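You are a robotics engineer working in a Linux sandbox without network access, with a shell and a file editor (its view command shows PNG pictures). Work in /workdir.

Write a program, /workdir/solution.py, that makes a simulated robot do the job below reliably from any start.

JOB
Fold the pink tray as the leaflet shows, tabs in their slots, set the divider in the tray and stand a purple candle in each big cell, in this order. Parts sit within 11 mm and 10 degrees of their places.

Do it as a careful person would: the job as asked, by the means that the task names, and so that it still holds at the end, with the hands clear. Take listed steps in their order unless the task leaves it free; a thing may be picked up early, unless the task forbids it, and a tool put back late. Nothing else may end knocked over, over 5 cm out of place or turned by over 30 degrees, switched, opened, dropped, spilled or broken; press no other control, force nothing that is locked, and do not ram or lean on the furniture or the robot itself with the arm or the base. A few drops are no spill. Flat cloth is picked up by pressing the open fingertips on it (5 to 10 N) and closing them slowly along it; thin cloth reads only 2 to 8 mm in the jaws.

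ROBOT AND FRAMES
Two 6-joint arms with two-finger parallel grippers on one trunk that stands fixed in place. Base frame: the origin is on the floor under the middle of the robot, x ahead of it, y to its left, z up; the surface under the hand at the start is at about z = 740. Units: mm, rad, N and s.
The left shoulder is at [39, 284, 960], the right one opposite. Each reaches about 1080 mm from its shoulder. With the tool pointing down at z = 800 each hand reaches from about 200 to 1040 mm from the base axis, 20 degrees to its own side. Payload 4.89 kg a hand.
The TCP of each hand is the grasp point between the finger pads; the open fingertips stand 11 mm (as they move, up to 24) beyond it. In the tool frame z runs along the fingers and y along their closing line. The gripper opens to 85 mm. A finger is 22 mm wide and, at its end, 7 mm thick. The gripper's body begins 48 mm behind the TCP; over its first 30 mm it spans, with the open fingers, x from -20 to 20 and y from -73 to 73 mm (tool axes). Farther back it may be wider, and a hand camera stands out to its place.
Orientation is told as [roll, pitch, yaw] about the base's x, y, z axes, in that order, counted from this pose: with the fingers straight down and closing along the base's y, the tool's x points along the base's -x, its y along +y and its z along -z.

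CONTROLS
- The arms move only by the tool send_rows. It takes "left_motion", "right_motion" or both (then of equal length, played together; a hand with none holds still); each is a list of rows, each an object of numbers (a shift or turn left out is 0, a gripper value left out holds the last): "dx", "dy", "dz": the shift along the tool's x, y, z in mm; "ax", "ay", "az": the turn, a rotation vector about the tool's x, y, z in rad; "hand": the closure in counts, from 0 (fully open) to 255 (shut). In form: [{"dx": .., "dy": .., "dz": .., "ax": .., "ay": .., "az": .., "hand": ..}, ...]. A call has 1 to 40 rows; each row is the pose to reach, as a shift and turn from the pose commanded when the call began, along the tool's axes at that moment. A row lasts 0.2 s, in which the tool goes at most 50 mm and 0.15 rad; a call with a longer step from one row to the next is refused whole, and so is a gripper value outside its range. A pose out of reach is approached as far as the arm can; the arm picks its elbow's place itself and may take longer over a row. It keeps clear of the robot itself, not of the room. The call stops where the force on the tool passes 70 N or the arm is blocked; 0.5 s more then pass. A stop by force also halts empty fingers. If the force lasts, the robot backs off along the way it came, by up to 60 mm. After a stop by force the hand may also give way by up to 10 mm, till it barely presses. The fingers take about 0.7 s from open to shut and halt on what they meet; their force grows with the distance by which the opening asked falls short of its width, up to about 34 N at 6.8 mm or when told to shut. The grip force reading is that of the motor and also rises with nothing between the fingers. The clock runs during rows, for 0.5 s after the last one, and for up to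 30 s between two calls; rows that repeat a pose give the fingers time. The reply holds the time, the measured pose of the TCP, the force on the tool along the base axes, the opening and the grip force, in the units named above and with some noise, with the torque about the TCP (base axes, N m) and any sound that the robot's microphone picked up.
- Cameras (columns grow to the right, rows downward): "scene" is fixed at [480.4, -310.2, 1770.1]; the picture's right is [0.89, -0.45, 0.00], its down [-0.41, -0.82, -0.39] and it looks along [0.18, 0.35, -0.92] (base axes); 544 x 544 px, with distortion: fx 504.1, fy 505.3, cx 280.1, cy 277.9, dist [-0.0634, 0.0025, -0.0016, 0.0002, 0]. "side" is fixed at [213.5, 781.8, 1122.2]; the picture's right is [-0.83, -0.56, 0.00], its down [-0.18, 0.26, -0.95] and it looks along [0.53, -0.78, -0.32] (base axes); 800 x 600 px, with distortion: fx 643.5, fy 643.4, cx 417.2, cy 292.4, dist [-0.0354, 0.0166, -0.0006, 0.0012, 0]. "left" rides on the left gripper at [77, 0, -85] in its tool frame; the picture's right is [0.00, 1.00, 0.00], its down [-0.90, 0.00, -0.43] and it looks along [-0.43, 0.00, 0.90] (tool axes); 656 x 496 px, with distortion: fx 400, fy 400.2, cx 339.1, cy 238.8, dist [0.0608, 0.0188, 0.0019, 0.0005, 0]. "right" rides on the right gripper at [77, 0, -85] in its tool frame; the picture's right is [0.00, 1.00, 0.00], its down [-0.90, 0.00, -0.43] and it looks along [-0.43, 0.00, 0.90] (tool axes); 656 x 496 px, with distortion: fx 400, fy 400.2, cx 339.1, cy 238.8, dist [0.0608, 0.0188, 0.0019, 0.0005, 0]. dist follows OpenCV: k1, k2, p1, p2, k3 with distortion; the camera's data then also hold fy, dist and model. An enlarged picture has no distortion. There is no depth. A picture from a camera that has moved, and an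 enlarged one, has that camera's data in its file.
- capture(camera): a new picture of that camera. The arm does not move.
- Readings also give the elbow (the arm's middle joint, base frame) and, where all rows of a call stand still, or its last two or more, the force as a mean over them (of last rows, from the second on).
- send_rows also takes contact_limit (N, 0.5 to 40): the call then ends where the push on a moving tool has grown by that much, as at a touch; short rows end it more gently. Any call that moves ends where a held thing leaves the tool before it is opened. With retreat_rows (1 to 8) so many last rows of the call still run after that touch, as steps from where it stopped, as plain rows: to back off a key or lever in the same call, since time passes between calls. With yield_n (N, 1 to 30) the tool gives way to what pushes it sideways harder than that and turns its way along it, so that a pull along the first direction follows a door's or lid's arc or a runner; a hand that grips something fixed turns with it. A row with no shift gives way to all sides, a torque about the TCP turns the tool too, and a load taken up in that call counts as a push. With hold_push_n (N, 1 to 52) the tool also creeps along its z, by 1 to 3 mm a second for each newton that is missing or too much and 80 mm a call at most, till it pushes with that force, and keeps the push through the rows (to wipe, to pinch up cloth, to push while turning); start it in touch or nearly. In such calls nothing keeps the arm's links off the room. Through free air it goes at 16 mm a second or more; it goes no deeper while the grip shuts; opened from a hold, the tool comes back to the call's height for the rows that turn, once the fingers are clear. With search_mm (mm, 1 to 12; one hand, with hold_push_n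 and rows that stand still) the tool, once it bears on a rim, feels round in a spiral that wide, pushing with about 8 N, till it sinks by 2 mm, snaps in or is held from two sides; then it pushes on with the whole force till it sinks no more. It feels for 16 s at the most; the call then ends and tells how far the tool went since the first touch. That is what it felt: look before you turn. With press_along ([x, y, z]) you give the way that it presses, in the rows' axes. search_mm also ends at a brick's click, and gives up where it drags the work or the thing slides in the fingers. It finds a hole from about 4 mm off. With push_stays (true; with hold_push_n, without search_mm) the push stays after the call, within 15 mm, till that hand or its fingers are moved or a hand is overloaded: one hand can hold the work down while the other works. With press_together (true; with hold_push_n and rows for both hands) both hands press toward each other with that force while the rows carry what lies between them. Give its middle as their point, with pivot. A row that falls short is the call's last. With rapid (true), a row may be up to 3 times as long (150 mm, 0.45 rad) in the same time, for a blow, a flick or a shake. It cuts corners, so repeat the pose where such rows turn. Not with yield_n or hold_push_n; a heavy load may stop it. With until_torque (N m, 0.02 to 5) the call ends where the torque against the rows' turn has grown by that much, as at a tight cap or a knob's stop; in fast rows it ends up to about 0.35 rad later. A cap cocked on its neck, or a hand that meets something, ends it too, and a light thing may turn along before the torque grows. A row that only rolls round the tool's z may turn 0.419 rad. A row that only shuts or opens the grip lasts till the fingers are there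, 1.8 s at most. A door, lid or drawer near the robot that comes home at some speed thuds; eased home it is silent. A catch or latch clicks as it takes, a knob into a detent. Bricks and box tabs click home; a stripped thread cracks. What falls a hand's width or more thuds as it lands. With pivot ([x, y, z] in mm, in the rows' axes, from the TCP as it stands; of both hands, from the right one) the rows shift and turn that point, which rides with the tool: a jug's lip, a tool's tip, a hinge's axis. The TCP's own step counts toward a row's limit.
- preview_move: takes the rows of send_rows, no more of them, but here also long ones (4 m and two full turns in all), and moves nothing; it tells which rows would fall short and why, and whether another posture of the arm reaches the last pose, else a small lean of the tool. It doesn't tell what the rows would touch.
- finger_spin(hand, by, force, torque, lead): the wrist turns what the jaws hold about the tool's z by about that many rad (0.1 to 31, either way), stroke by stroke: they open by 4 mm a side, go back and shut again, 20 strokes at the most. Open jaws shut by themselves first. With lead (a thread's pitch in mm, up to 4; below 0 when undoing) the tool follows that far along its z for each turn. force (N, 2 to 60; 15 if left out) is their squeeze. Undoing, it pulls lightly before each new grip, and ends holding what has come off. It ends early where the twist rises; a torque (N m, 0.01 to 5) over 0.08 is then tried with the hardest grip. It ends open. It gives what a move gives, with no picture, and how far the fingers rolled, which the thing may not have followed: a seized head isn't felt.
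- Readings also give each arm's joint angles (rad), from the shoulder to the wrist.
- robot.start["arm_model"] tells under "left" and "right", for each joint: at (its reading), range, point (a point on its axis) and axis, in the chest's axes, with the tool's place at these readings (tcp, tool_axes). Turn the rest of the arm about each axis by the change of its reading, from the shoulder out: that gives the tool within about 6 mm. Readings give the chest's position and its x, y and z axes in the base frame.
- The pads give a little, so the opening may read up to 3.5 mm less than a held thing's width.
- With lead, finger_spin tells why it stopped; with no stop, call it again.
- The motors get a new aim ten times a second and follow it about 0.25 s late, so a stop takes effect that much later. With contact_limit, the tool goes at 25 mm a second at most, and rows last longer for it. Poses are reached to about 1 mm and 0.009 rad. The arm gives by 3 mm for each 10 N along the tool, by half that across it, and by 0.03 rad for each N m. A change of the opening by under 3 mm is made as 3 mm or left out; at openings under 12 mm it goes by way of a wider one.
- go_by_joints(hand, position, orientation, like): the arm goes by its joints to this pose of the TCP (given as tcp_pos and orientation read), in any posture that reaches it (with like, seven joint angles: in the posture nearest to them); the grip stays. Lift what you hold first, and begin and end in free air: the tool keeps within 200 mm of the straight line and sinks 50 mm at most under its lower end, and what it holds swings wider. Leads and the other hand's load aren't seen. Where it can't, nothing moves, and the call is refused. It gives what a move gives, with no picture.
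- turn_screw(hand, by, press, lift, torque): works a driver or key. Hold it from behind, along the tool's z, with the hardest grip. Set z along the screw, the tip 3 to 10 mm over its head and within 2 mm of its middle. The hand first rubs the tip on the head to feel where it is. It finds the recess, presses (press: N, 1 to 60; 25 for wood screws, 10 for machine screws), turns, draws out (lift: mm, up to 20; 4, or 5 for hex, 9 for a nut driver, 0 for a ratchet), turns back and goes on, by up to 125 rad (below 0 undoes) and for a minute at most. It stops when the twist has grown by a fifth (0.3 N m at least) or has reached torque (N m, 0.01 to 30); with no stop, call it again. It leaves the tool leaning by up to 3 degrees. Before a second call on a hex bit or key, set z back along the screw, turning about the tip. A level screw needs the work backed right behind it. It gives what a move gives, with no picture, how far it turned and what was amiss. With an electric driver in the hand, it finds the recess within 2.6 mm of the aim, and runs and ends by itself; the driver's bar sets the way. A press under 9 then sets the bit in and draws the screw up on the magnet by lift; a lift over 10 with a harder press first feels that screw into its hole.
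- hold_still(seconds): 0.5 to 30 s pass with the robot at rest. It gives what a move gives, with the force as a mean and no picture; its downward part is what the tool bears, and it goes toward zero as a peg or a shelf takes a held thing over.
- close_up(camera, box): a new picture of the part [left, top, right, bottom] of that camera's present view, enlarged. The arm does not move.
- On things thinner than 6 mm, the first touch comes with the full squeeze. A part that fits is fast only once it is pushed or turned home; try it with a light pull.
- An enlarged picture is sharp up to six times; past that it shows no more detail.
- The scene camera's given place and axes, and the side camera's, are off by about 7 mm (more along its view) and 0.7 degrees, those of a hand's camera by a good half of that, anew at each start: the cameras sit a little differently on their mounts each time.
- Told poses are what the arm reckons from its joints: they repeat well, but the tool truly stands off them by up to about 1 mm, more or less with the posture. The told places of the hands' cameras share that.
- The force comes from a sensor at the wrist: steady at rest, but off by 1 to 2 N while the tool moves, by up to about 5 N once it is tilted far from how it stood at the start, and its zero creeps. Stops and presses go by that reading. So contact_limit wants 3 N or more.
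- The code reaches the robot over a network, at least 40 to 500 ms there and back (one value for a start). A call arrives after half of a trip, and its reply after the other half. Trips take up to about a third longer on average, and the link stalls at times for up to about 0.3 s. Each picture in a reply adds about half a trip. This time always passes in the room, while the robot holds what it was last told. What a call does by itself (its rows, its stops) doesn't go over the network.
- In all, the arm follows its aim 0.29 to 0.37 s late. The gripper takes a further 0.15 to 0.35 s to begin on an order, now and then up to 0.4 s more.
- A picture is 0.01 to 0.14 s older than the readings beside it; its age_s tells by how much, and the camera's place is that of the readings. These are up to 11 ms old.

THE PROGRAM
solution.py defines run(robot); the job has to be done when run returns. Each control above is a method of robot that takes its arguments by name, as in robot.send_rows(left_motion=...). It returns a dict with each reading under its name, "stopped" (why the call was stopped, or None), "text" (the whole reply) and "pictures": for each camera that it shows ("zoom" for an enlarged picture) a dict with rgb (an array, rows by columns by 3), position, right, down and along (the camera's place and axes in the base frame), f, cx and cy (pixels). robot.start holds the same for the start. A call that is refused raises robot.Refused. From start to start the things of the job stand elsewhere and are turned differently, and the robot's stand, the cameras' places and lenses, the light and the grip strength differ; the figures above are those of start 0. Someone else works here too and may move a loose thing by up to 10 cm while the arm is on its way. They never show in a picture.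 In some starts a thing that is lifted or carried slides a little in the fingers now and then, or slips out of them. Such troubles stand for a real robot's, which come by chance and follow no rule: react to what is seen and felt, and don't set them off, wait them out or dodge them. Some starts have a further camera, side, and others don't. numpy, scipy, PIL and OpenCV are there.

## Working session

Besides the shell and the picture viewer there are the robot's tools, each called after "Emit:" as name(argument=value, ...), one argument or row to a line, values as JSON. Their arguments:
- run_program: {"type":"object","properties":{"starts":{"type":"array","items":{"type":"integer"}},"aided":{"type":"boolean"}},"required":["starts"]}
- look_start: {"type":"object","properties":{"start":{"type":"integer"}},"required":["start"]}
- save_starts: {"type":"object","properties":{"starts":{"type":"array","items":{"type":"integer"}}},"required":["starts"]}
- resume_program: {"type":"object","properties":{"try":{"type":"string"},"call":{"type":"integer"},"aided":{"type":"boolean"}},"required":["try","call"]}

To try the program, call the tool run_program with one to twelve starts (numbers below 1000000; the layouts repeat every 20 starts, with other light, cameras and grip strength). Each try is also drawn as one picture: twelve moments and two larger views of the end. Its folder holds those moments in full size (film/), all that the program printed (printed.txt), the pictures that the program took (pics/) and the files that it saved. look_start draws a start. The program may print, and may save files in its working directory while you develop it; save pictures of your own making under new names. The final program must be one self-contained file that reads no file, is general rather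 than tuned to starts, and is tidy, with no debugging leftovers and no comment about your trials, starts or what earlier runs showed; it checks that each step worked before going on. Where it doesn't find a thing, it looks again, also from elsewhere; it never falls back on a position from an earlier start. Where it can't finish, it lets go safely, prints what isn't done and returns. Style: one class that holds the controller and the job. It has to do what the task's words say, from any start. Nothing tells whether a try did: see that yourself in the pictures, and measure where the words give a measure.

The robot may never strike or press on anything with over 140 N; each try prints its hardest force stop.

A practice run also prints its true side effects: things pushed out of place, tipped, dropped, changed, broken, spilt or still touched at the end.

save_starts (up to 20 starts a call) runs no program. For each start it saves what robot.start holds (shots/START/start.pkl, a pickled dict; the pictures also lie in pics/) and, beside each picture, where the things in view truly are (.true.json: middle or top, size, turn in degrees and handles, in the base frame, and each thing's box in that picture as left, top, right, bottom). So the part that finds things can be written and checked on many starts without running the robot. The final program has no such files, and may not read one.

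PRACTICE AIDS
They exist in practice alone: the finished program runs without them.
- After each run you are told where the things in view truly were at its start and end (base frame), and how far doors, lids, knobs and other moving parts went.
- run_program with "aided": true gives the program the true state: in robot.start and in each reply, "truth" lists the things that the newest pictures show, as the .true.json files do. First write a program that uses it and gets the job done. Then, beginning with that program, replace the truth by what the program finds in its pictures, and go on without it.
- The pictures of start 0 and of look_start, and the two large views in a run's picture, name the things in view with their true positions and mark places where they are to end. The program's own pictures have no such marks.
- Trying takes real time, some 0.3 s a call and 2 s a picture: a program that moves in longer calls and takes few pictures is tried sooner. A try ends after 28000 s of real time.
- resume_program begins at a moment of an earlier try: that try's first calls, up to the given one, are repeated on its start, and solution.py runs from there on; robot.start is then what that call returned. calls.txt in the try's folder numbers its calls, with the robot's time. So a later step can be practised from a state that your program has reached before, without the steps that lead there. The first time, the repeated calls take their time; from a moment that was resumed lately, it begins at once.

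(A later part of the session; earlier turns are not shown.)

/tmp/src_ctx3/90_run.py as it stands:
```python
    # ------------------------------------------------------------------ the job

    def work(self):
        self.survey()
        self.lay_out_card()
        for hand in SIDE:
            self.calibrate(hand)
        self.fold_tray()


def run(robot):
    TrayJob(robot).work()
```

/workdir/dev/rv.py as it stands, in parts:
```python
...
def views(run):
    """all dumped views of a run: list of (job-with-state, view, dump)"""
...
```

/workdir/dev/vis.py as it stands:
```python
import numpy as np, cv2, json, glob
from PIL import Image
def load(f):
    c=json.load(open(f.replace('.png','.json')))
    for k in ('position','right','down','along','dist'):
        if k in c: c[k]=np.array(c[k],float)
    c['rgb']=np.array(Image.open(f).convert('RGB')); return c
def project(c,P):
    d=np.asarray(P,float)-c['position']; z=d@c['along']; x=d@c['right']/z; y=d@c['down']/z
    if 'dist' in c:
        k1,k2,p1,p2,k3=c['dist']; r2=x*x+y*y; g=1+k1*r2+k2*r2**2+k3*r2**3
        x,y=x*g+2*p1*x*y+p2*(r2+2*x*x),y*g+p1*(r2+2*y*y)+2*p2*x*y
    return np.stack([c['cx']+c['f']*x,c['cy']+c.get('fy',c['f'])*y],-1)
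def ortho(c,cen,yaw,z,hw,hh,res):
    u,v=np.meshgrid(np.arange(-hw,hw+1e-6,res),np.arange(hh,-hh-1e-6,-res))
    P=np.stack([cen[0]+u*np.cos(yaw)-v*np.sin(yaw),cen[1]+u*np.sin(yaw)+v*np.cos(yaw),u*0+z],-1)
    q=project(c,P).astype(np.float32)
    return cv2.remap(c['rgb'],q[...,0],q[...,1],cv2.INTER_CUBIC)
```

```bash
cd /workdir; cat src/30_prepare.py src/40_fold.py
```

```text
    # ------------------------------------------------------------------ getting ready

    def survey(self, widely=False):
        """Looks the table over: finds the card, the divider and the candles, and maps the free room."""
        views = []

        def post(hand, near, apart):
            return np.array([near, 50 + SIDE[hand] * apart, TABLE + 370]), self.attitude(np.pi), OPEN, 45

        for hand in SIDE:
            self.rise(hand, 120)
        inner = min(SIDE, key=lambda hand: SIDE[hand] * (self.aim[hand][0][1] - 50))
        self.go(inner, post(inner, 470, 210))
        for near, apart in ((470, 210), (630, 210), (550, 370)):
            self.go_both({hand: [post(hand, near, apart)] * 2 for hand in SIDE})
            views += [self.capture(hand) for hand in SIDE]
            if len(views) > (4 if widely else 2) and any(self.track_card(views[first::2]) > 0.4 for first in (0, 1)):
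                break
        else:
            raise RuntimeError('the card was not found')
        if self.divider_offset is None:
            self.divider = max((self.find_divider(views[first::2]) for first in (0, 1)), key=lambda fit: fit[1])[0]
        self.map_table(views)
        self.candles = self.search_candles(views)
        return views

    def map_table(self, views):
        """Maps how far each place is from anything but the card, and how high things stand."""
        free = cv2.medianBlur(np.uint8(np.any([self.from_above(view, view['wood'], 0) > 0.5 for view in views], axis=0)), 5)
        self.table_edge = MAP_X[ndimage.percentile_filter(np.where(free.any(axis=0), free.argmax(axis=0), len(MAP_X) - 1), 20, 200)]
        on_table = np.any([np.isfinite(self.from_above(view, view['not wood'], 0)) for view in views], axis=0) & free.any(axis=0)
        free[MAP_X[:, None] < self.table_edge + 12] = 1
        tray = self.footprint(self.card_faces(self.card))
        divider = self.footprint(self.divider_faces(self.divider)[8:]) * (self.divider_offset is None)
        free |= cv2.dilate(tray, np.ones((21, 21) if self.card[3:].any() else (11, 11)))
        free &= 1 - divider
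        self.room = CELL * (ndimage.distance_transform_edt(free) - ndimage.distance_transform_edt(1 - free))

        # Of the large things, the board lies within the wood; the leaflet slopes up from its far border.
        large = cv2.morphologyEx(1 - free, cv2.MORPH_OPEN, cv2.getStructuringElement(cv2.MORPH_ELLIPSE, (29, 29)))
        beyond = ~ndimage.binary_fill_holes(1 - large) & on_table & (MAP_X[:, None] > 760)
        slope = np.minimum(2.5 * CELL * np.cumsum(beyond, axis=0), 280)
        walls = cv2.dilate(tray, np.ones((3, 3))) - cv2.erode(tray, np.ones((7, 7)))
        self.relief = np.max([cv2.dilate(np.maximum((BOARD_HEIGHT + 1) * large, slope), np.ones((9, 9))), RIM * walls,
                              (FLOOR + 2 * DIVIDER_HALF[2] * (self.divider_offset is not None)) * tray], axis=0)

    @staticmethod
    def footprint(faces):
        image = np.zeros((len(MAP_X), len(MAP_Y)), np.uint8)
        for face in faces:
            cv2.fillPoly(image, [np.int32((face[:, 1::-1] - [MAP_Y[0], MAP_X[0]]) / CELL)], 1)
        return image

    @staticmethod
    def on_map(layer, points):
        i = np.clip((points[..., 0] - MAP_X[0]) / CELL, 0, len(MAP_X) - 1).astype(int)
        j = np.clip((points[..., 1] - MAP_Y[0]) / CELL, 0, len(MAP_Y) - 1).astype(int)
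        return layer[i, j]

    def inside_edge(self, points):
        return points[..., 0] - np.interp(points[..., 1], MAP_Y, self.table_edge)

    def room_around(self, poses, outline):
        """The least room round an outline, for each of the poses [x, y, yaw]."""
        c, s = np.cos(poses[..., 2:]), np.sin(poses[..., 2:])
        u, v = np.transpose(outline)
        points = np.stack([poses[..., :1] + c * u - s * v, poses[..., 1:2] + s * u + c * v], axis=-1)
        return self.on_map(self.room, points).min(axis=-1)

    @staticmethod
    def card_outline():
        corners = np.array([(0, 103), (111, 100), (135, 85), (135, 56), (183, 51), (183, 0)], float)
        quarter = np.concatenate([np.linspace(a, b, 4, endpoint=False) for a, b in zip(corners, corners[1:])] + [corners[-1:]])
        return np.concatenate([quarter * signs for signs in itertools.product((1, -1), repeat=2)])

    def folding_fault(self, poses):
        """By how much the poses lack room for folding; 0 or less where they have it."""
        room = self.room_around(poses, np.r_[self.card_outline(), ELBOW_ROOM])
        return np.maximum(8 - room, 105 - self.inside_edge(poses))

    def work_place(self):
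        """The pose for folding: lengthwise ahead, with room round it, as near the middle as may be."""
        poses = np.stack(np.meshgrid(np.arange(530, 700, 5.0), np.arange(0, 420, 5.0), 0.0), axis=-1).reshape(-1, 3)
        cost = 20 * np.maximum(self.folding_fault(poses) + 10, 0) + np.abs(poses[:, 1] - 60) + 0.6 * np.abs(poses[:, 0] - 590)
        return poses[np.argmin(cost)]

    def plan_slide(self, goal):
        """Poses along which the card slides to the goal without touching anything."""
        yaw = self.wrap(self.card[2], np.pi)
        starts = [np.r_[self.card[:2], angle] for angle in (yaw, yaw - np.copysign(np.pi, yaw)) if abs(angle) < 125 * DEG]
        best, t = (np.inf, None), np.linspace(0, 1, 9)[1:, None]
        for start in starts:
            grid = np.meshgrid(np.arange(520, 740, 15.0), np.arange(0, 520, 20.0), np.linspace(0, start[2], 5))
            via = np.r_[[(start + goal) / 2], np.stack(grid, axis=-1).reshape(-1, 3)][:, None]
            paths = np.concatenate([start + t * (via - start), via + t * (goal - via)], axis=1)
            length = sum(np.linalg.norm(leg * [1, 1, 110], axis=-1)[:, 0] for leg in (via - start, goal - via))
            lack = np.maximum(np.maximum(12 - self.room_around(paths, self.card_outline()), 70 - self.inside_edge(paths)), 0)
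            cost = length + 3 * lack.sum(axis=1)
            if cost.min() < best[0]:
                best = (cost.min(), np.r_[[start], paths[np.argmin(cost)]])
        return best[1]

    def slide_card(self, path):
        """Presses on the card with both open fingertips and slides it along the first part of the path."""
        travelled = np.r_[0, np.cumsum(np.linalg.norm(np.diff(path, axis=0) * [1, 1, 110], axis=1))]
        u, heading = (110, np.pi) if not self.card[3:].any() else (0, np.pi / 2)
        self.card[:3] = path[0]
        self.go('left', self.tip_at(u, 0, 110, heading, 70), self.tip_at(u, 0, 70, heading, 70))
        if self.move({'left': [self.tip_at(u, 0, 8, heading, 70, pace=10)]}, contact_limit=8):
            return self.rise('left', 110)
        waypoints = [self.tip_at(u, 0, -3, heading, 70, pace=3)] * 2
        for distance in np.linspace(0, min(travelled[-1], 170), 9)[1:]:
            self.card[:3] = [np.interp(distance, travelled, column) for column in path.T]
            waypoints.append(self.tip_at(u, 0, -3, heading, 70, pace=9))
        self.move({'left': waypoints + waypoints[-1:]})
        self.rise('left', 110)

    def lay_out_card(self):
        """Slides the card to the work place, looking anew before each stroke."""
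        goal = self.work_place()
        self.park('right', min(goal[1], self.card[1]) - 100)
        for _ in range(10):
            view = self.look('left', self.viewpoint(self.on_card(0, 0) + [40, 0, 0], np.pi, 430))
            if self.track_card([view]) < 0.4:
                raise RuntimeError('the card was lost from sight')
            if not self.card[3:].any():
                self.card[2] = self.wrap(self.card[2], np.pi)
            if np.linalg.norm(self.card[:2] - goal[:2]) < 10 and abs(self.card[2]) < 3 * DEG:
                return
            self.slide_card(self.plan_slide(goal))

    def watch_post(self, side):
        """Where the hand on that side looks at the tray from, between the folds."""
        return self.viewpoint(self.on_card(0, -side * 25), self.card[2] + side * np.pi / 2, 380, 45 * DEG)

    def calibrate(self, hand):
        """Finds how the hand's camera sits on its mount, from pictures of the flat card from all round."""
        side = SIDE[hand]
        self.park(HAND[-side], self.card[1] - side * 80)
        for _ in range(3):
            views = self.look_around(hand, self.on_card(0, 0), 280, ahead=25) + [self.look(hand, self.watch_post(side))]
            spread = np.r_[20, 20, 0.1, np.zeros(10), [4] * 3, [0.5 * DEG] * 3]
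            values, share = self.fit(views, lambda values: self.card_faces(values[:13]), 'card',
                                     np.r_[self.card, np.zeros(6)], spread, (20, 10, 5, 3, 3), calibrate=True)
            if share > 0.7:
                self.card = values[:13]
                return
            self.mount[hand] = np.zeros(6)
            self.track_card(views[-1:])
        raise RuntimeError(f'the {hand} camera could not be calibrated')
    # ------------------------------------------------------------------ folding

    def inspect(self, joint_groups=()):
        """Brings both hands to their posts and reads the card's state from both sides."""
        for hand in SIDE:
            self.rise(hand, 120)
        self.go_both({hand: [self.watch_post(side)] * 2 for hand, side in SIDE.items()})
        views = [self.capture(hand) for hand in SIDE]
        for _ in range(2):
            for joints, choices in joint_groups:
                self.read_folds(views, joints, choices)
            share = self.track_card(views)
        return share

    def hold(self, side, u=0.0, v=0.0, heading=None):
        """Pins the tray's floor down with one hand; the other then sees exactly where it lies."""
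        hand, lean = HAND[side], 25 * DEG
        heading = side * np.pi / 2 if heading is None else heading

        def spot(z, pace):
            return self.tip_at(u, v, z + FINGER_HALF_WIDTH * np.sin(lean), heading, lean=lean, pace=pace)

        self.go(hand, spot(110, 40), spot(65, 40))
        if self.move({hand: [spot(9, 10)]}, contact_limit=8):
            raise RuntimeError('something lies where the floor should be')
        free = self.force(hand)[2]
        self.go(hand, spot(-10, 4), rest=2)
        before = self.card.copy()
        share = self.track_card([self.capture(HAND[-side])])
        if self.force(hand)[2] - free < 12 or share < 0.4 or np.linalg.norm(self.card[:2] - before[:2]) > 15:
            raise RuntimeError('the tray is not held')

    def carry_edge(self, hand, place, edge, outward, first, last):
        """Presses a fingertip against a panel's cut edge and carries it up by friction, from angle to angle.

        edge(angle) is the edge's (distance from the tray's middle, height); place(distance, height,
        pace) the waypoint with the finger's face there.
        """
        angles = first + np.array([1, 2, 3, 4, 5.5, 7, 9, 12, 16, 20, 25, 30, 36, 42, 48, 54, 60, 66, 72]) * DEG
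        angles = np.r_[angles[angles < last - DEG], last]
        overlap = 1 + min(6.0, first / DEG / 4)

        def against(angle, bite, pace=6):
            distance, height = edge(angle)
            bite = np.interp(angle, [25 * DEG, 55 * DEG], [bite, min(bite, 2.0)])
            return place(distance - bite, max(height - overlap, -1), pace)

        self.go(hand, place(edge(first)[0] + 20, 100, 40))
        for push in (12, 15, 18):
            self.go(hand, place(edge(first)[0] + 7, edge(first)[1] + 10, 30), against(first, -6, 3), rest=1)
            free, bite = self.force(hand) @ outward, 3.5
            if first > 25 * DEG:
                return self.go(hand, *[against(angle, bite) for angle in angles])
            for _ in range(4):
                self.go(hand, against(first, bite, 2), rest=2)
                missing = push - (self.force(hand) @ outward - free)
                if abs(missing) < 2:
                    break
                bite += np.clip(missing / 2.6, -2, 2)
            self.go(hand, *[against(angle, bite) for angle in angles[:10]], rest=1)
            if self.force(hand) @ outward - free > 2.5:
                return self.go(hand, *[against(angle, bite) for angle in angles[10:]])
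        raise RuntimeError('the edge slipped off the finger')

    def raise_wall(self, side):
        """Lifts a long wall and bends it well past upright, so that it springs back to about upright."""
        hand, heading = HAND[side], side * np.pi / 2
        self.hold(-side, v=-side * 8)

        def place(v, z, pace, lean=0.0):
            return self.tip_at(0, side * (v + FINGER_HALF_WIDTH * np.cos(lean)), z - FINGER_HALF_WIDTH * np.sin(lean),
                               heading, lean=lean, pace=pace)

        def push(degrees):
            c, s = np.cos(degrees * DEG), np.sin(degrees * DEG)
            return place(WALL_HINGE + 32 * c + s, 1 + 32 * s - c, 6, np.interp(degrees, [90, 130], [0, 15 * DEG]))

        start = max(self.card[WALL_AT[side]], 0)
        if start < 55 * DEG:
            self.carry_edge(hand, place, lambda a: (WALL_HINGE + WALL_HEIGHT * np.cos(a), WALL_HEIGHT * np.sin(a)),
                            self.toward(self.card[2] + heading), start, 60 * DEG)
        else:
            self.go(hand, place(100, 100, 40), place(95, 33, 20))
        self.go(hand, place(70, 36, 6), *map(push, np.linspace(90, 143, 10)), rest=1)
        self.robot.hold_still(seconds=15)
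        self.go(hand, *map(push, np.linspace(143, 90, 6)), place(80, 36, 10), place(90, 100, 30))

    def fold_ears(self, side):
        """Sweeps the wall's ears inward and pinches each against the wall, so that it stays square to it."""
        hand = HAND[side]
        self.hold(-side, v=-side * 8)
        for end in (1, -1):
            if self.card[EAR_AT[side, end]] > 60 * DEG:
                continue

            def place(u, v, z=15, opening=40, pace=6):
                return self.tip_at(end * u, side * (v + opening / 2), z, np.pi, opening, pace=pace)

            def sweep(degrees, z=15, pace=6):
                c, s = np.cos(degrees * DEG), np.sin(degrees * DEG)
                radius = np.interp(degrees, [0, 90, 91, 180], [24, 35, 27, 30])
                return place(EAR_HINGE + radius * c + s + FINGER_HALF_WIDTH, 58 - radius * s + c + 8 * (degrees <= 90), z, pace=pace)

            pinch = [place(66, 57 - opening, opening=opening) for opening in (40, 32, 24, 17)]
            self.go(hand, place(115, 82, 100, pace=40), place(115, 82, pace=25), *map(sweep, range(0, 136, 15)), *pinch, rest=3)
            self.go(hand, *pinch[::-1], rest=2)
            self.go(hand, *[sweep(degrees, pace=20) for degrees in (135, 120, 105, 90, 70)], sweep(70, 100, 40))

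    def close_end(self, end):
        """Rolls an end wall over the ears and presses and pinches it till its tabs click into their slots."""
        hand, other, heading = HAND[end], HAND[-end], end * np.pi / 2
        self.hold(-end, u=-end * 35, heading=heading + 135 * DEG)

        def place(u, z, pace, opening=0.0):
            return self.tip_at(end * (u + FINGER_THICKNESS + opening / 2), 0, z, heading, opening, pace=pace)

        def press(v, z, pace):
            lean = 40 * DEG
            return self.tip_at(end * 82, -end * (v - FINGER_HALF_WIDTH * np.cos(lean)), z + FINGER_HALF_WIDTH * np.sin(lean),
                               -heading, lean=lean, pace=pace)

        def edge(angle):
            return (END_HINGE + END_HEIGHT + END_TOP * np.cos(angle / 2) + END_INNER * np.cos(angle),
                    END_TOP * np.sin(angle / 2) + END_INNER * np.sin(angle))

        if self.card[END_AT[end]] < 10 * DEG and self.card[ROLL_AT[end]] < 10 * DEG:
            self.carry_edge(hand, place, edge, end * self.toward(self.card[2]), 0, 78 * DEG)
            self.go(hand, place(160, 52, 40), place(190, 45, 40), place(190, 10, 40))
        else:
            self.go(hand, place(190, 120, 40), place(190, 10, 30))
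        try:
            self.go(hand, *[place(u, z, 5, opening) for u, z, opening in ROLL_OVER], rest=1)
            self.go(hand, *[place(u, z, 5, opening) for u, z, opening in TURN_DOWN for _ in range(4)])
            self.rise(other, 110)
            self.go(other, press(110, 110, 40), press(40, 65, 25), press(40, 55, 5))
            for z, (u, opening) in itertools.product((36, 31, 26), ((74.5, 4), (70, 12))):
                if self.clicks < 2:
                    self.go(other, press(40, z, 3), rest=2)
                    self.go(hand, place(u, 17, 5, opening), rest=5)
            self.go(other, press(40, 62, 6), press(120, 120, 30))
        finally:
            self.move({hand: [self.aim[hand] + (60, 10)] * 4})

    def fold_tray(self):
        """Goes through the leaflet's steps. Each is checked in new pictures and repeated if need be."""
        walls, ears = [(a,) for a in (83, 70, 60, 50, 40, 30, 20, 10, 0)], [(a,) for a in (87, 45, 20, 0)]
        open_ends = list(itertools.product((0, 20, 40, 60, 75), (0, 15, 30, 50, 70)))
        self.inspect()
        for side in (1, -1):
            self.fold_until(self.raise_wall, side, [WALL_AT[side]], 72, lambda: [([WALL_AT[side]], walls)])
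        for side in (-1, 1):
            joints = [EAR_AT[side, end] for end in (1, -1)]
            self.fold_until(self.fold_ears, side, joints, 60, lambda: [([joint], ears) for joint in joints])
        for end in (1, -1):
            self.clicks, joints = 0, [END_AT[end], ROLL_AT[end]]
            self.fold_until(self.close_end, end, joints, 80, lambda: [(joints, [(90, 90)] * (self.clicks > 0) + open_ends)])
            joints += [WALL_AT[1], WALL_AT[-1], EAR_AT[1, end], EAR_AT[-1, end]]
            self.card[joints], self.slack[joints] = 91 * DEG, 0

    def fold_until(self, action, which, joints, degrees, choices):
        """Repeats a fold till the pictures show its joints bent that far. choices() lists how they may stand."""
        for _ in range(5):
            if self.folding_fault(self.card[:3]) > 15 or abs(self.card[2]) > 20 * DEG:
                self.lay_out_card()
                self.inspect()
            self.attempt(action, which)
            self.inspect(choices())
            if np.all(self.card[joints] > degrees * DEG) and (self.clicks or action != self.close_end):
                return
        raise RuntimeError(f'"{action.__name__.replace("_", " ")}" failed five times')
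```

```bash
cd /workdir; cat src/50_pack.py src/90_run.py
```

```text
    # ------------------------------------------------------------------ picking and placing

    def stretch(self, hand, *places):
        return max(np.linalg.norm((place - self.base[hand])[:2]) for place in places)

    def choose_hand(self, thing, goal):
        """The hand that reaches both places best, else the one nearer the thing. The other makes way."""
        hand = min(SIDE, key=lambda hand: self.stretch(hand, thing, goal))
        if self.stretch(hand, thing, goal) > UPRIGHT_REACH:
            hand = min(SIDE, key=lambda hand: self.stretch(hand, thing))
        self.park(HAND[-SIDE[hand]], (max if hand == 'right' else min)(thing[1], goal[1]))
        return hand

    def clearance(self, waypoint):
        """The least gap between the hand at a waypoint and what stands on the table."""
        position, axes, opening, _ = waypoint
        boxes = np.r_[self.gripper_boxes(opening), [list(itertools.product(*box)) for box in HAND_BOXES]]
        points = np.concatenate([(boxes[:, :, None] * t + boxes[:, None] * (1 - t)).reshape(-1, 3) for t in (0.25, 0.5)])
        points = position + points @ axes.T
        gaps = [np.min(points[:, 2] - TABLE - self.on_map(self.relief, points))]
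        return min(gaps + [np.linalg.norm(points - candle, axis=1).min() - 26 for candle in self.candles])

    def first_possible(self, hand, waypoints):
        """The first of the waypoints where the hand has room, and that it reaches from above."""
        roomy = (waypoint for waypoint in waypoints if self.in_reach(hand, *waypoint[:2]) and self.clearance(waypoint) > 0)
        for position, axes, opening, pace in itertools.islice(roomy, 30):
            if self.can_reach(hand, (position + 80 * UP, axes, None, pace), (position, axes, None, pace)):
                return position, axes, opening, pace
        return None

    def free_spots(self, hand, radius):
        """Bare places on the table that the hand reaches, the nearest to the tray first."""
        spots = np.stack(np.meshgrid(MAP_X[::15], MAP_Y[::15], TABLE), axis=-1).reshape(-1, 3)
        room = self.on_map(CELL * ndimage.distance_transform_edt(self.relief == 0), spots)
        room = np.min([room, self.inside_edge(spots) - 30] + [np.linalg.norm(spots - candle, axis=1) - 30 for candle in self.candles], axis=0)
        tray = self.on_card(0, 0)
        filler = min(SIDE, key=lambda hand: self.stretch(hand, tray))
        spots = [spot for spot in spots[room > radius] if self.stretch(hand, spot) < UPRIGHT_REACH - 60]
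        return sorted(spots, key=lambda spot: np.linalg.norm(spot - tray) + 0.5 * self.stretch(hand, spot)
                      + 10 * max(self.stretch(filler, spot) - UPRIGHT_REACH + 60, 0))

    def take(self, hand, grasp, width, has_moved):
        """Goes down onto a thing, after a last look at it, grips it and lifts it over everything else."""
        position, axes, opening, _ = grasp

        def short_of(distance, pace):
            return position - distance * axes[:, 2], axes, opening, pace

        if has_moved(self.look(hand, short_of(75, 45))):
            raise RuntimeError('it has been moved')
        self.go(hand, short_of(30, 20))
        if self.move({hand: [short_of(0, 4)]}, contact_limit=5) and np.linalg.norm(self.aim[hand][0] - position) > 4:
            raise RuntimeError('the fingers met something')
        self.go(hand, self.aim[hand] + (max(width - 12, 0), 5), rest=3)
        if abs(self.opening(hand) - width + 1) > 4:
            self.go(hand, self.aim[hand] + (opening, 5), rest=3)
            raise RuntimeError('the fingers missed it')
        self.carrier = hand
        self.go(hand, (self.aim[hand][0] + 15 * UP, axes, None, 8))
        self.rise(hand, 95, pace=20)

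    def held(self, hand, thing):
        """A thing's middle and axes in the tool frame."""
        position, axes = self.aim[hand]
        return (thing[:3] - position) @ axes, axes.T @ self.axes_of(thing)

    def carried(self, hand, held):
        """The pose in which the hand now has what it holds."""
        position, axes = self.aim[hand]
        return self.as_pose(position + axes @ held[0], axes @ held[1])

    @staticmethod
    def bringing(held, middle, axes, pace=35):
        """The waypoint that gives the held thing this middle and these axes."""
        tool = axes @ held[1].T
        return middle - tool @ held[0], tool, None, pace

    def lower(self, hand, release, guarded, pace=2.5):
        """Lowers what the hand holds to the waypoint, feeling for the last part. Returns how far above it stopped."""
        position, axes, _, _ = release
        self.go(hand, (position + guarded * UP, axes, None, 15), rest=1)
        self.move({hand: [(position - 4 * UP, axes, None, pace)]}, contact_limit=4)
        return self.pose(hand)[0][2] - position[2]

    def let_go(self, hand, opening):
        self.carrier = None
        self.go(hand, self.aim[hand] + (opening, 5), rest=3)
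        self.go(hand, (self.aim[hand][0] + 30 * UP, self.aim[hand][1], None, 12))
        self.rise(hand, 120)

    def put_aside(self, hand):
        """Puts whatever the hand holds on a bare place."""
        self.rise(hand, 95)
        position, axes = self.aim[hand]
        for spot in self.free_spots(hand, 50 if self.opening(hand) > 20 else 110)[:1]:
            position = np.r_[spot[:2], position[2]]
        self.go(hand, (position, axes, None, 35))
        self.lower(hand, (np.r_[position[:2], TABLE + 8 - self.tip_length(0) * axes[2, 2]], axes, None, 0), 85, pace=4)
        self.let_go(hand, self.opening(hand) + 20)

    # ------------------------------------------------------------------ the divider

    def divider_grasps(self, hand):
        """Ways to pinch the middle of a short strip, the handiest first."""
        axes, grasps = self.axes_of(self.divider), []
        for end, side in itertools.product((1, -1), repeat=2):
            tool = axes @ self.attitude(side * np.pi / 2)
            tip = self.divider[:3] + axes @ [end * STRIP_AT, 0, 6 - DIVIDER_HALF[2]]
            grasps.append((tip - self.tip_length(0) * tool[:, 2], tool, 26, 0))
        return sorted(grasps, key=lambda grasp: self.stretch(hand, grasp[0] + 200 * grasp[1][:, 0]))

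    def set_divider(self):
        hand = self.choose_hand(self.divider[:3], self.on_card(0, 0))
        views = self.look_around(hand, self.divider[:3], 260)
        self.divider, share = self.find_divider(views)
        grasp = self.first_possible(hand, self.divider_grasps(hand))
        if share < 0.3 or not grasp:
            raise RuntimeError('the divider is not there, or cannot be gripped')

        def has_moved(view):
            divider, now = self.fit_divider([view], self.divider, (10, 10, 0, 0.1, 0, 0))
            return now < share / 2 or np.linalg.norm(divider[:3] - self.divider[:3]) > 5

        self.take(hand, grasp, 2 * STRIP_HALF, has_moved)
        held = ((self.divider[:3] - grasp[0]) @ grasp[1], grasp[1].T @ self.axes_of(self.divider))
        half_turn = np.pi * (held[1][0, 1] * SIDE[hand] < 0)

        def over_tray(bottom, u=0.0, v=0.0):
            return self.bringing(held, self.on_card(u, v, bottom + DIVIDER_HALF[2]), self.turn((self.card[2] + half_turn) * UP))

        self.go(hand, over_tray(85))
        for u, v in ((0, 0), (0, 0), (0, 1.5), (0, -1.5), (1.5, 0), (-1.5, 0)):
            view = self.look(hand, over_tray(RIM + 16))
            held = self.held(hand, self.check_held_divider(view, self.carried(hand, held)))
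            if self.lower(hand, over_tray(FLOOR, u, v), RIM + 4) < 5:
                return self.let_go(hand, 22)
        raise RuntimeError('the divider did not go into the tray')

    def check_held_divider(self, view, divider):
        """Finds the tray under the held divider, and how the divider sits in the fingers."""
        before = self.card[:2].copy()
        if self.track_card([view]) < 0.4 or np.linalg.norm(self.card[:2] - before) > 15:
            raise RuntimeError('the tray has been moved')
        divider, share = self.fit_tops([view], divider, (20, 10, 5, 3))
        if share < 0.3:
            raise RuntimeError('the divider is not in the fingers')
        return divider

    def fit_tops(self, views, guess, reaches, spread=(3, 3, 4, 0.03, 0.08, 0.08)):
        """Fits the top edges of the divider's strips, seen against the tray."""
        return self.fit(views, lambda divider: self.divider_faces(divider)[8:], 'not pink', guess, spread, reaches)

    def seat(self, u=0.0, v=0.0):
        """The pose of the divider when it lies in the tray."""
        return np.r_[self.on_card(u, v, FLOOR + DIVIDER_HALF[2]), self.card[2], 0, 0]

    def check_divider(self):
        """Looks whether the divider lies on the tray's floor, and notes how far it is off the middle."""
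        hand = self.choose_hand(self.on_card(0, 0), self.on_card(0, 0))
        views = self.look_around(hand, self.on_card(0, 0, 20), 260, ahead=25)
        if self.track_card(views) < 0.4:
            raise RuntimeError('the tray is not where it was')
        seat = self.seat()
        divider, share = self.fit_tops(views, seat, (8, 5, 3, 3))
        if share < 0.3 or np.linalg.norm(divider[:3] - seat[:3]) > 6 or np.linalg.norm(divider[3:] - seat[3:]) > 5 * DEG:
            raise RuntimeError('the divider does not lie in the tray')
        self.divider_offset = ((divider[:3] - seat[:3]) @ self.turn(self.card[2] * UP))[:2]

    # ------------------------------------------------------------------ the candles

    def cell(self, index, z=0.0):
        u, v = self.divider_offset
        return self.on_card(CELLS[index] + (u / 2 if CELLS[index] else u), v, z)

    def candle_grasps(self, hand, candle):
        """Ways to grip a candle, the best first: from its top, across it so as to stand it up, or just to turn it."""
        axis = self.axes_of(candle)[:, 2]
        axis = UP if axis[2] > np.cos(6 * DEG) else axis
        heading, behind = np.arctan2(axis[1], axis[0]), self.bearing(hand, candle[:3]) + np.pi
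        from_top = [self.turn(self.tilt_onto(axis)) @ self.attitude(behind + swing * DEG)
                    for swing in sorted(range(-165, 166, 15), key=abs) if axis[2] > np.cos(45 * DEG)]
        across = [self.attitude(heading + (side < 0) * np.pi, side * lean * DEG) for side in (1, -1) for lean in (30, 20, 10, 0, -10)]
        for tool in from_top + sorted(across, key=lambda tool: tool[:, 2] @ axis + (tool[:, 0] @ axis < -0.6)):
            on_top = -tool[:, 2] @ axis > np.cos(NEARLY_ALONG)
            for depth in (-1.5,) if on_top else (10, 3):
                yield candle[:3] + 4 * axis + (depth - self.tip_length(CANDLE_WIDTH)) * tool[:, 2], tool, 58, 0

    def candle_releases(self, hand, held):
        """Ways to put the held candle on a bare place: upright or nearly so, else lying handily."""
        spots = self.free_spots(hand, 50)[:40:2]
        camera_side = np.arctan2(held[1][0, 1], held[1][0, 0])
        wrist = -held[1][2]
        spin = np.arctan2(wrist[1], wrist[0]) if np.hypot(*wrist[:2]) > 0.1 else camera_side
        for tilt, spot, swing, side in itertools.product((0, 10, 20, 88), spots, (90, 65, 115), (-1, 1)):
            heading = self.bearing(hand, spot) + side * SIDE[hand] * swing * DEG
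            axes = self.turn(tilt * DEG * np.cross(UP, self.toward(heading))) @ self.turn((heading + np.pi - spin) * UP)
            lowest = np.concatenate(self.candle_faces(self.as_pose(np.zeros(3), axes)))[:, 2].min() - 1
            position, tool, _, pace = self.bringing(held, spot - lowest * UP, axes)
            yield position, tool, 58, pace

    def check_held_candle(self, hand, held, view):
        """How the candle now sits in the fingers."""
        if self.opening(hand) < CANDLE_WIDTH - 7:
            self.carrier = None
            raise RuntimeError('the candle is not in the fingers')
        for tilt in (0, 0.2):
            candle, share = self.fit_candle([view], self.carried(hand, held), (3, 3, 3, 0, tilt, tilt), (25, 12, 6, 4))
            if share > 0.35:
                return self.held(hand, candle)
        return held

    def move_candle(self, middle, index):
        """Stands the candle in the cell, or first on the table if it has to be gripped anew."""
        hand = self.choose_hand(middle, self.cell(index))
        views = self.look_around(hand, middle, 220)
        near = [seen for seen in self.search_candles(views) if np.linalg.norm(seen - middle) < 30]
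        candle, share = self.find_candle(views, near[0]) if near else (None, 0.0)
        if share < 0.3:
            raise RuntimeError('the candle is not there')
        self.candles = [other for other in self.candles if other is not middle]
        grasp = self.first_possible(hand, self.candle_grasps(hand, candle))
        if not grasp:
            raise RuntimeError('the candle cannot be gripped')

        def has_moved(view):
            now, fits = self.fit_candle([view], candle, (8, 8, 0, 0, 0, 0))
            return fits < 0.2 or np.linalg.norm(now[:3] - candle[:3]) > 4

        self.take(hand, grasp, CANDLE_WIDTH, has_moved)
        held = ((candle[:3] - grasp[0]) @ grasp[1], grasp[1].T @ self.axes_of(candle))
        if -held[1][2, 2] > np.cos(NEARLY_ALONG) and self.stretch(hand, self.cell(index)) < UPRIGHT_REACH:
            return self.stand_in_cell(hand, held, index)
        held = self.check_held_candle(hand, held, self.capture(hand))
        release = self.first_possible(hand, self.candle_releases(hand, held))
        if not release:
            raise RuntimeError('there is no place to stand the candle up')
        self.go(hand, (release[0] + 85 * UP, release[1], None, 35))
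        self.lower(hand, release, 15)
        self.let_go(hand, 62)

    def stand_in_cell(self, hand, held, index):
        def standing(foot):
            tool = self.attitude(self.card[2] + np.pi)
            axis = tool @ held[1][:, 2]
            upright = self.turn(-self.tilt_onto(axis)) if axis[2] < np.cos(4 * DEG) else np.eye(3)
            return self.bringing(held, foot + CANDLE_FOOT * UP, upright @ tool @ held[1])

        for _ in range(3):
            view = self.look(hand, standing(self.on_card(max(CELLS[index], 0), 0, RIM + 25)))
            held = self.check_held_candle(hand, held, view)
            seat = self.seat(*self.divider_offset)
            divider, share = self.fit_tops([view], seat, (20, 10, 5, 3), (6, 6, 0, 0.05, 0, 0))
            if share < 0.4:
                raise RuntimeError('the tray has been moved')
            self.card[:3] += (divider - seat)[[0, 1, 3]]
            self.go(hand, standing(self.cell(index, RIM + 12)))
            if self.lower(hand, standing(self.cell(index, FLOOR)), 26) < 7:
                return self.let_go(hand, 54)
            self.rise(hand, RIM + 45)
        raise RuntimeError('the candle did not go into its cell')

    def is_filled(self, views, index):
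        """Whether a candle is seen to stand in the cell: its heart is over the middle, at the right height."""
        place = self.cell(index, FLOOR + CANDLE_FOOT + CANDLE_HEART)
        seen = [(view, self.heart_seen(view, place)) for view in views]
        seen = [(view, pixel) for view, pixel in seen if pixel is not None]
        if len(seen) < 2:
            return False
        heart = least_squares(lambda point: np.concatenate([self.project(view, point) - pixel for view, pixel in seen]),
                              place, loss='soft_l1').x
        return np.linalg.norm((heart - place)[:2]) < 10 and abs(heart[2] - place[2]) < 7

    # ------------------------------------------------------------------ the job

    def attempt(self, action, *arguments):
        """Tries an action. After trouble nothing is left in the hands, so that the robot can look anew."""
        try:
            action(*arguments)
            return True
        except (RuntimeError, self.robot.Refused) as trouble:
            print(f'{action.__name__.replace("_", " ")}: {trouble}')
            if self.carrier and action != self.put_aside:
                self.attempt(self.put_aside, self.carrier)
            return False

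    def make_tray(self):
        self.survey()
        self.lay_out_card()
        for hand in SIDE:
            self.calibrate(hand)
        self.fold_tray()

    def put_in_divider(self):
        for tries in range(6):
            if self.attempt(self.survey, tries > 1):
                self.attempt(self.set_divider)
                if self.attempt(self.check_divider):
                    return
        raise RuntimeError('six tries failed')

    def put_in_candles(self):
        failures = 0
        for _ in range(16):
            views = self.survey(widely=failures > 0)
            empty = [index for index in range(len(CELLS)) if not self.is_filled(views, index)]
            if not empty:
                return
            if failures > 5:
                break
            filled = [self.cell(index, 26) for index in range(len(CELLS)) if index not in empty]
            loose = [candle for candle in self.candles if all(np.linalg.norm(candle - cell) > 22 for cell in filled)]
            loose.sort(key=lambda candle: np.linalg.norm(candle - self.on_card(0, 0)))
            done = loose and self.attempt(self.move_candle, loose[failures // 2 % len(loose)], empty[0])
            failures = 0 if done else failures + 1
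        raise RuntimeError(f'{len(empty)} of the big cells have no candle')

    def work(self):
        steps = [(self.make_tray, 'folding the tray'), (self.put_in_divider, 'setting the divider in it'),
                 (self.put_in_candles, 'standing the candles in it')]
        while steps and self.attempt(steps[0][0]):
            steps.pop(0)
        for hand in SIDE:
            self.rise(hand, 120)
        for hand in SIDE:
            self.attempt(self.park, hand, self.card[1])
        print('Not done: ' + ', '.join(name for _, name in steps) + '.' if steps else 'The job is done.')


def run(robot):
    TrayJob(robot).work()
```

```bash
cd /workdir; cat dev/dbg.py dev/rv.py dev/off.py dev/ed.py; cat /tmp/x.py; ls runs | tail -8; ls runs/031_start17 runs/031_start17/pics | head -80
```

```text
# ---- development only
import time, pickle, os
np.set_printoptions(precision=1,suppress=True,linewidth=170)
class Dev(TrayJob):
    truth=[]; n=0; VERBOSE=False; QUIET=True
    LIMIT=1e9
    def log(s,*a):
        with open('log.txt','a') as f: print('%4.0f'%s.state['time_s'],*a,file=f)
        if s.state['time_s']>s.LIMIT: print('LIMIT'); os._exit(0)
    def capture(s,camera):
        r=s.robot.capture(camera=camera); s.truth=r.get('truth',[])
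        v=s.prepare(camera,r['pictures'][camera]); v['rgb']=r['pictures'][camera]['rgb']; s.n+=1; v['n']=s.n
        os.makedirs('dump',exist_ok=True)
        pickle.dump(dict(camera=camera,picture={k:x for k,x in r['pictures'][camera].items() if k!='rgb'},state={k:x for k,x in s.state.items() if k not in('pictures','truth')},truth=s.truth,card=s.card.copy(),slack=s.slack.copy(),divider=s.divider,divider_offset=s.divider_offset,mount={k:m.copy() for k,m in s.mount.items()}),open('dump/%03d.pkl'%s.n,'wb'))
        return v
    def tr(s):
        o=[]
        for t in s.truth:
            if 'now' in t and abs(t['now'])>.5: o.append('%s=%.0f'%(''.join(w[0] for w in t['name'].split()[2:]),t['now']))
            elif t['name']=='pink tray': o.append('@%.0f,%.0f,%.0f/%.0f'%(*t['centre'],t['yaw']))
        return ' '.join(sorted(o))
    def cs(s): return '%s %.1f %s'%(s.card[:2],s.card[2]/DEG,' '.join('%.0f'%a for a in s.card[3:]/DEG) if s.card[3:].any() else '')
    def move(s,paths,**o):
        r=super().move(paths,**o)
        if r and 'contact_limit' not in o: s.log('STOP',list(paths),r[:110])
        if s.VERBOSE:
            for h in paths:
                p,R=s.pose(h); T=s.turn(s.card[2]*UP)
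                s.log('  ',h[0],(p+R[:,2]*s.tip_length(s.opening(h))-s.on_card(0,0))@T,'err',(p-s.aim[h][0])@T,'F',s.force(h)@T,'w%.1f'%s.opening(h),'clk',s.clicks)
        return r
    def track_card(s,views):
        r=super().track_card(views)
        if r<.7 or not s.QUIET: s.log('card',''.join(v['camera'][0] for v in views),s.cs(),'sh%.2f'%r,s.tr())
        return r
    def survey(s,*a,**k):
        r=super().survey(*a,**k); s.log('survey div',s.divider[:3],'cand',*[c[:2] for c in s.candles])
        if not s.mount['left'].any(): s.log('edge',s.table_edge[350],'goal',s.work_place(),'fault %.0f'%s.folding_fault(s.work_place()))
        return r
    def err(s,name,x,up=0):
        T=[t for t in s.truth if t['name']==name]; c=x[:3]+up*s.axes_of(x)[:,2]
        if not T: return '%s unseen'%c
        t=min(T,key=lambda t:np.linalg.norm(c-t['centre']))
        return '%s err%s tilt %.0f/%d'%(t['centre'],c-t['centre'],np.hypot(*x[4:6])/DEG,t['tilt'])+(' dyaw %.1f'%(s.wrap(x[3]-t['yaw']*DEG,np.pi)/DEG) if not up else ' h%.0f'%(np.arctan2(-x[4],x[5])/DEG))
    def find_divider(s,views):
        r=super().find_divider(views)
        if len(views)==3: s.log('divider',s.err('card divider',r[0]),'sh%.2f'%r[1])
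        return r
    def find_candle(s,views,m):
        r=super().find_candle(views,m); s.log('candle',s.err('blossom candle',r[0],5),'sh%.2f'%r[1]); return r
    def fit_candle(s,views,g,*a):
        r=super().fit_candle(views,g,*a)
        if len(views)==1: s.log(' recheck',r[0][:3]-g[:3],s.err('blossom candle',r[0],5),'sh%.2f'%r[1],'w%.1f'%s.opening(views[0]['camera']))
        return r
    def lower(s,hand,*a,**k):
        r=super().lower(hand,*a,**k); s.log(' lower',hand,'%.1f'%r,s.force(hand)); return r
    def first_possible(s,hand,w):
        r=super().first_possible(hand,w)
        if r: s.log(' pose',hand,r[0],'wrist',-r[1][:,2],'cam',r[1][:,0],'clear %.0f'%s.clearance(r))
        return r
    def is_filled(s,views,i):
        r=super().is_filled(views,i); T=s.turn(s.card[2]*UP)
        if r: s.log('filled',i,*['%s t%d'%((t['centre']-s.cell(i))@T,t['tilt']) for t in s.truth if t['name']=='blossom candle' and np.linalg.norm(t['centre']-s.cell(i,22))<25])
        return r
    def can_reach(s,hand,*w):
        poses=s.interpolate(hand,[(p,a,None,40) for p,a,_,_ in w],stride=5)
        t=s.robot.preview_move(**{hand+'_motion':s.rows(hand,poses)})['text']
        if 'fall short' in t: s.log(' no reach',hand,w[-1][0],-w[-1][1][:,2],len(poses),t[:130])
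        return 'fall short' not in t
    def fit(s,*a,**k):
        r=super().fit(*a,**k)
        if k.get('calibrate'): s.log('calib',len(a[0]),r[0][:2],'%.2f'%(r[0][2]/DEG),r[0][13:16],r[0][16:]/DEG,'sh%.2f'%r[1],s.tr())
        if a[2]=='not pink': s.log(' divfit',r[0][:3]-a[3][:3],s.err('card divider',r[0]),'sh%.2f'%r[1])
        return r
    def attempt(s,action,*a):
        s.log('>>',action.__name__,*a)
        def act(*a):
            try: action(*a)
            except (RuntimeError,s.robot.Refused) as e: s.log('!!',action.__name__,str(e)[:150]); raise
        act.__name__=action.__name__
        return super().attempt(action if action==s.put_aside else act,*a)
    def inspect(s,*a):
        r=super().inspect(*a); s.log('insp',s.cs(),'sh%.2f'%r,s.tr(),'clk',s.clicks); return r
def run(robot):
    j=Dev(robot)
    j.work()
def restore(j,run,n):
    import glob
    d=pickle.load(open(glob.glob('/workdir/runs/%03d_*'%run)[0]+'/dump/%03d.pkl'%n,'rb')) if isinstance(run,int) else pickle.load(open('/workdir/runs/'+run+'/dump/%03d.pkl'%n,'rb'))
    j.card=d['card']; j.mount=d['mount']; j.slack=d.get('slack',j.slack); j.divider=d.get('divider'); j.divider_offset=d.get('divider_offset')
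    j.room=np.full((len(MAP_X),len(MAP_Y)),100.); j.table_edge=np.full(len(MAP_Y),400.)
import sys; sys.path.insert(0,'/workdir/dev')
from off import *
def views(run):
    """all dumped views of a run: list of (job-with-state, view, dump)"""
    d=glob.glob('/workdir/runs/%s*'%run)[0]; out=[]
    pics=[f for f in sorted(glob.glob(d+'/pics/*.png')) if not f.split('/')[-1].startswith('000')]
    J=[(f,json.load(open(f.replace('.png','.json')))) for f in pics]
    st=pickle.load(open('/workdir/shots/0/start.pkl','rb'))
    for f in sorted(glob.glob(d+'/dump/*.pkl')):
        D=pickle.load(open(f,'rb'))
        m=[p for p,c in J if np.allclose(c['position'],D['picture']['position'],atol=1e-6) and np.allclose(c['along'],D['picture']['along'],atol=1e-9)]
        D['png']=m[0]; J=[x for x in J if x[0]!=m[0]]
        out.append(D)
    return out
def job(D):
    st=pickle.load(open('/workdir/shots/0/start.pkl','rb')); j=TrayJob(types.SimpleNamespace(start=st))
    j.card=D['card'].copy(); j.mount={k:m.copy() for k,m in D['mount'].items()}; return j
def view(j,D):
    j.state=dict(j.state,**D['state']); p=dict(D['picture'],rgb=np.array(Image.open(D['png']).convert('RGB')))
    v=j.prepare(D['camera'],p); v['rgb']=p['rgb']; return v
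import sys,json,glob,time,pickle,types
sys.path.insert(0,'/workdir/dev')
import numpy as np,cv2
from vis import load
from PIL import Image
np.set_printoptions(precision=1,suppress=True,linewidth=170)
src=''.join(open(f).read() for f in sorted(glob.glob('/workdir/src/[0-9]*.py')))
open('/tmp/sol.py','w').write(src); sys.path.insert(0,'/tmp')
from sol import *
import sol
if not hasattr(TrayJob,'pose'):
    TrayJob.pose=lambda s,h:(np.array(s.state[h+'_tcp_pos'],float),Rotation.from_euler('xyz',s.state[h+'_orientation']).as_matrix()@TOOL_DOWN)
    TrayJob.opening=lambda s,h:s.state[h+'_grip_width']
def start(n):
    st=pickle.load(open(f'/workdir/shots/{n}/start.pkl','rb'))
    j=TrayJob(types.SimpleNamespace(start=st))
    V={}
    for c in ('left','right'):
        V[c]=j.prepare(c,st['pictures'][c]); V[c]['rgb']=st['pictures'][c]['rgb']
    T=[]
    for c in ('scene','left','right'):
        for t in json.load(open(f'/workdir/shots/{n}/pics/000_{c}.true.json'))['things']:
            if not any(t['name']==o['name'] and t['centre']==o['centre'] for o in T): T.append(t)
    return j,V,T
def draw(j,v,faces,col=(0,255,0),im=None,k=1):
    if im is None: im=cv2.resize(v['rgb'],None,fx=k,fy=k,interpolation=cv2.INTER_CUBIC)
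    for f in faces: cv2.polylines(im,[np.int32(16*((j.project(v,f)+.5)*k-.5))],True,col,1,cv2.LINE_AA,4)
    return im
def sheet(ims,cols,W=1560):
    w=W//cols; h=int(w*ims[0].shape[0]/ims[0].shape[1]); S=Image.new('RGB',(w*cols,h*((len(ims)+cols-1)//cols)))
    for i,im in enumerate(ims): S.paste(Image.fromarray(np.uint8(im)).resize((w,h),Image.LANCZOS),(i%cols*w,i//cols*h))
    S.save('/tmp/sheet.png')
def sub(f,a,b):
    s=open(f).read(); assert a in s,(f,a); open(f,'w').write(s.replace(a,b,1))
def between(f,a,b,new):
    s=open(f).read(); i=s.index(a); k=s.index(b,i) if b else len(s); open(f,'w').write(s[:i]+new+s[k:])
def run(robot):
    j=Dev(robot); restore(j,28,6); j.card[3:]=90*DEG; j.QUIET=False; j.LIMIT=720
    j.make_tray=lambda:None; j.work()
028_start17
029_start0
029_start13
029_start19
029_start4
030_start0
030_start4
031_start17
runs/031_start17:
calls.txt
dump
film
film.png
log.txt
pics
printed.txt
solution.py

runs/031_start17/pics:
242_left.json
242_left.png
243_right.json
243_right.png
245_left.json
245_left.png
246_right.json
246_right.png
251_right.json
251_right.png
253_right.json
253_right.png
255_right.json
255_right.png
258_right.json
258_right.png
267_right.json
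267_right.png
277_left.json
277_left.png
279_left.json
279_left.png
281_left.json
281_left.png
284_left.json
284_left.png
285_right.json
285_right.png
287_left.json
287_left.png
288_right.json
288_right.png
292_right.json
292_right.png
294_right.json
294_right.png
297_right.json
297_right.png
300_right.json
300_right.png
308_right.json
308_right.png
319_left.json
319_left.png
320_right.json
320_right.png
322_left.json
322_left.png
323_right.json
323_right.png
325_left.json
325_left.png
326_right.json
326_right.png
330_left.json
330_left.png
332_left.json
332_left.png
334_left.json
334_left.png
338_left.json
338_left.png
346_left.json
346_left.png
357_left.json
357_left.png
358_right.json
358_right.png
360_left.json
```

```bash
cd /workdir; cat runs/031_start17/log.txt | head -40; cat > /tmp/a.py <<'E'
import sys; sys.path.insert(0,'/workdir/dev')
from rv import *
Ds=views('031_start17')
for i,D in enumerate(Ds[:14]): print(i,D['png'],D['camera'],D['state'][D['camera']+'_grip_width'],[ (t['name'],t['centre'],t.get('yaw'),t.get('tilt')) for t in D['truth'] if t['name']=='card divider'])
E
python /tmp/a.py
```

```text
 415 >> <lambda>
 415 >> put_in_divider
 415 >> survey False
 424 card ll [607.8  72.5] 1.2 90 90 90 90 90 90 90 90 90 90 sh0.89 @610,71,741/1 bw=89 fw=89 lbe=90 liw=86 lwt=93 rbe=90 rfe=90 riw=84 row=89 rwt=95
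 424 survey div [ 615.2 -166.7  756.8] cand [ 754. -134.] [ 808. -262.] [ 650. -336.]
 424 >> set_divider
 440 divider [614.0, -168.0, 762.0] err[ 1.4 -0.4 -2.3] tilt 3/0 dyaw 0.8 sh0.44
 440  pose right [ 619.5 -194.5  780.4] wrist [ 0. -0.  1.] cam [-1.  -0.1  0. ] clear 1
 458 card r [610.   72.7] 1.3 90 90 90 90 90 90 90 90 90 90 sh0.79 @610,71,741/1 bw=89 fw=89 lbe=90 liw=86 low=89 lwt=93 rbe=90 rfe=90 riw=84 row=89 rwt=95
 458  divfit [ 0.1  1.  -2.7] [608.0, 71.0, 816.0] err[-0.1  2.5 -4.7] tilt 3/3 dyaw 0.9 sh0.59
 465  lower right -3.6 [-0.3 -0.3  0.5]
 470 >> check_divider
 484 card lll [608.7  71.5] 1.3 90 90 90 90 90 90 90 90 90 90 sh0.66 @610,71,741/1 bw=89 fw=89 lbe=90 lfe=90 liw=86 low=89 lwt=93 rfe=90 riw=84 row=89 rwt=95
 484  divfit [ 1.2 -1.5 -2.2] [610.0, 70.0, 751.0] err[-0.  -0.  -2.2] tilt 1/0 dyaw -0.5 sh0.79
 484 >> put_in_candles
 490 card ll [608.1  72.1] 1.2 90 90 90 90 90 90 90 90 90 90 sh0.93 @610,71,741/1 bw=89 fw=89 lbe=90 liw=86 lwt=93 rbe=90 rfe=90 riw=84 row=89 rwt=95
 490 survey div [ 615.4 -168.4  759.7] cand [ 756. -134.] [ 808. -262.] [ 650. -336.]
 490 >> move_candle [ 756. -134.  766.] 0
 503 candle [756.0, -136.0, 773.0] err[ 0.6 -0.1 -0.9] tilt 0/0 h-149 sh0.89
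 503  pose right [ 756.6 -136.1  795.1] wrist [-0. -0.  1.] cam [-0.9 -0.4  0. ] clear 21
 508  recheck [ 0.3 -0.1  0. ] [756.0, -136.0, 773.0] err[ 0.8 -0.2 -0.9] tilt 0/0 h-149 sh0.87 w57.1
 521  recheck [-1.6  0.7  0.7] [661.0, 72.0, 835.0] err[-0.4  0.7 -0.3] tilt 3/0 h84 sh0.56 w39.1
 521 card r [610.5  72.9] 1.0 90 90 90 90 90 90 90 90 90 90 sh0.00 @610,71,741/1 bw=89 fw=89 lfe=90 liw=86 low=89 lwt=93 rbe=90 rfe=90 riw=84 row=89 rwt=95
 521 !! move_candle the tray has been moved
 521 >> put_aside right
 531  lower right 10.5 [-0.2 -0.3  1.2]
 542 card ll [608.1  72.1] 1.3 90 90 90 90 90 90 90 90 90 90 sh0.90 @610,71,741/1 bw=89 fw=89 lbe=90 liw=86 lwt=93 rbe=90 rfe=90 riw=84 row=89 rwt=95
 544 card lll [607.8  72.3] 1.2 90 90 90 90 90 90 90 90 90 90 sh0.80 @610,71,741/1
 544 card lll [607.8  72.3] 1.2 90 90 90 90 90 90 90 90 90 90 sh0.81 @610,71,741/1
 544 survey div [ 615.4 -168.4  759.7] cand [ 806. -260.] [568. -52.] [ 650. -336.]
 544 >> move_candle [568. -52. 766.] 0
 557 candle [569.0, -50.0, 760.0] err[-0.5  0.1 -0.4] tilt 1/0 h69 sh0.86
 557  pose left [568.4 -50.  782.6] wrist [-0. -0.  1.] cam [-0.7  0.7  0. ] clear 22
 562  recheck [ 0.3 -0.5  0. ] [569.0, -50.0, 760.0] err[-0.3 -0.4 -0.4] tilt 1/0 h69 sh0.89 w57.1
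 574  recheck [ 0.6 -0.5 -3.4] [662.0, 72.0, 834.0] err[ 1.2 -0.4 -3.4] tilt 8/0 h17 sh0.56 w39.1
 574 card l [607.8  72.3] 1.2 90 90 90 90 90 90 90 90 90 90 sh0.00 @610,71,741/1 bw=89 fw=89 lfe=90 liw=86 low=89 lwt=93 rbe=90 rfe=90 riw=84 row=89 rwt=95
 574 !! move_candle the tray has been moved
 574 >> put_aside left
 584  lower left 10.8 [ 0.3 -0.4  1.2]
 595 card ll [608.2  72.3] 1.3 90 90 90 90 90 90 90 90 90 90 sh0.92 @610,71,741/1 bw=89 fw=89 lbe=90 liw=86 lwt=93 rbe=90 rfe=90 riw=84 row=89 rwt=95
0 /workdir/runs/031_start17/pics/242_left.png left 85.3 [('card divider', [614.0, -168.0, 762.0], 96.0, 0)]
1 /workdir/runs/031_start17/pics/243_right.png right 84.7 [('card divider', [614.0, -168.0, 762.0], 96.0, 0)]
2 /workdir/runs/031_start17/pics/245_left.png left 85.3 [('card divider', [614.0, -168.0, 762.0], 96.0, 0)]
3 /workdir/runs/031_start17/pics/246_right.png right 84.7 [('card divider', [614.0, -168.0, 762.0], 96.0, 0)]
4 /workdir/runs/031_start17/pics/251_right.png right 84.7 [('card divider', [614.0, -168.0, 762.0], 96.0, 0)]
5 /workdir/runs/031_start17/pics/253_right.png right 84.7 [('card divider', [614.0, -168.0, 762.0], 96.0, 0)]
6 /workdir/runs/031_start17/pics/255_right.png right 84.7 [('card divider', [614.0, -168.0, 762.0], 96.0, 0)]
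7 /workdir/runs/031_start17/pics/258_right.png right 25.5 [('card divider', [614.0, -168.0, 762.0], 96.0, 0)]
8 /workdir/runs/031_start17/pics/267_right.png right 2.9 [('card divider', [608.0, 71.0, 816.0], -179.0, 3)]
9 /workdir/runs/031_start17/pics/277_left.png left 85.3 [('card divider', [610.0, 70.0, 751.0], -179.0, 0)]
10 /workdir/runs/031_start17/pics/279_left.png left 85.3 [('card divider', [610.0, 70.0, 751.0], -179.0, 0)]
11 /workdir/runs/031_start17/pics/281_left.png left 85.3 [('card divider', [610.0, 70.0, 751.0], -179.0, 0)]
12 /workdir/runs/031_start17/pics/284_left.png left 85.3 [('card divider', [610.0, 70.0, 751.0], -179.0, 0)]
13 /workdir/runs/031_start17/pics/285_right.png right 85.3 [('card divider', [610.0, 70.0, 751.0], -179.0, 0)]
```

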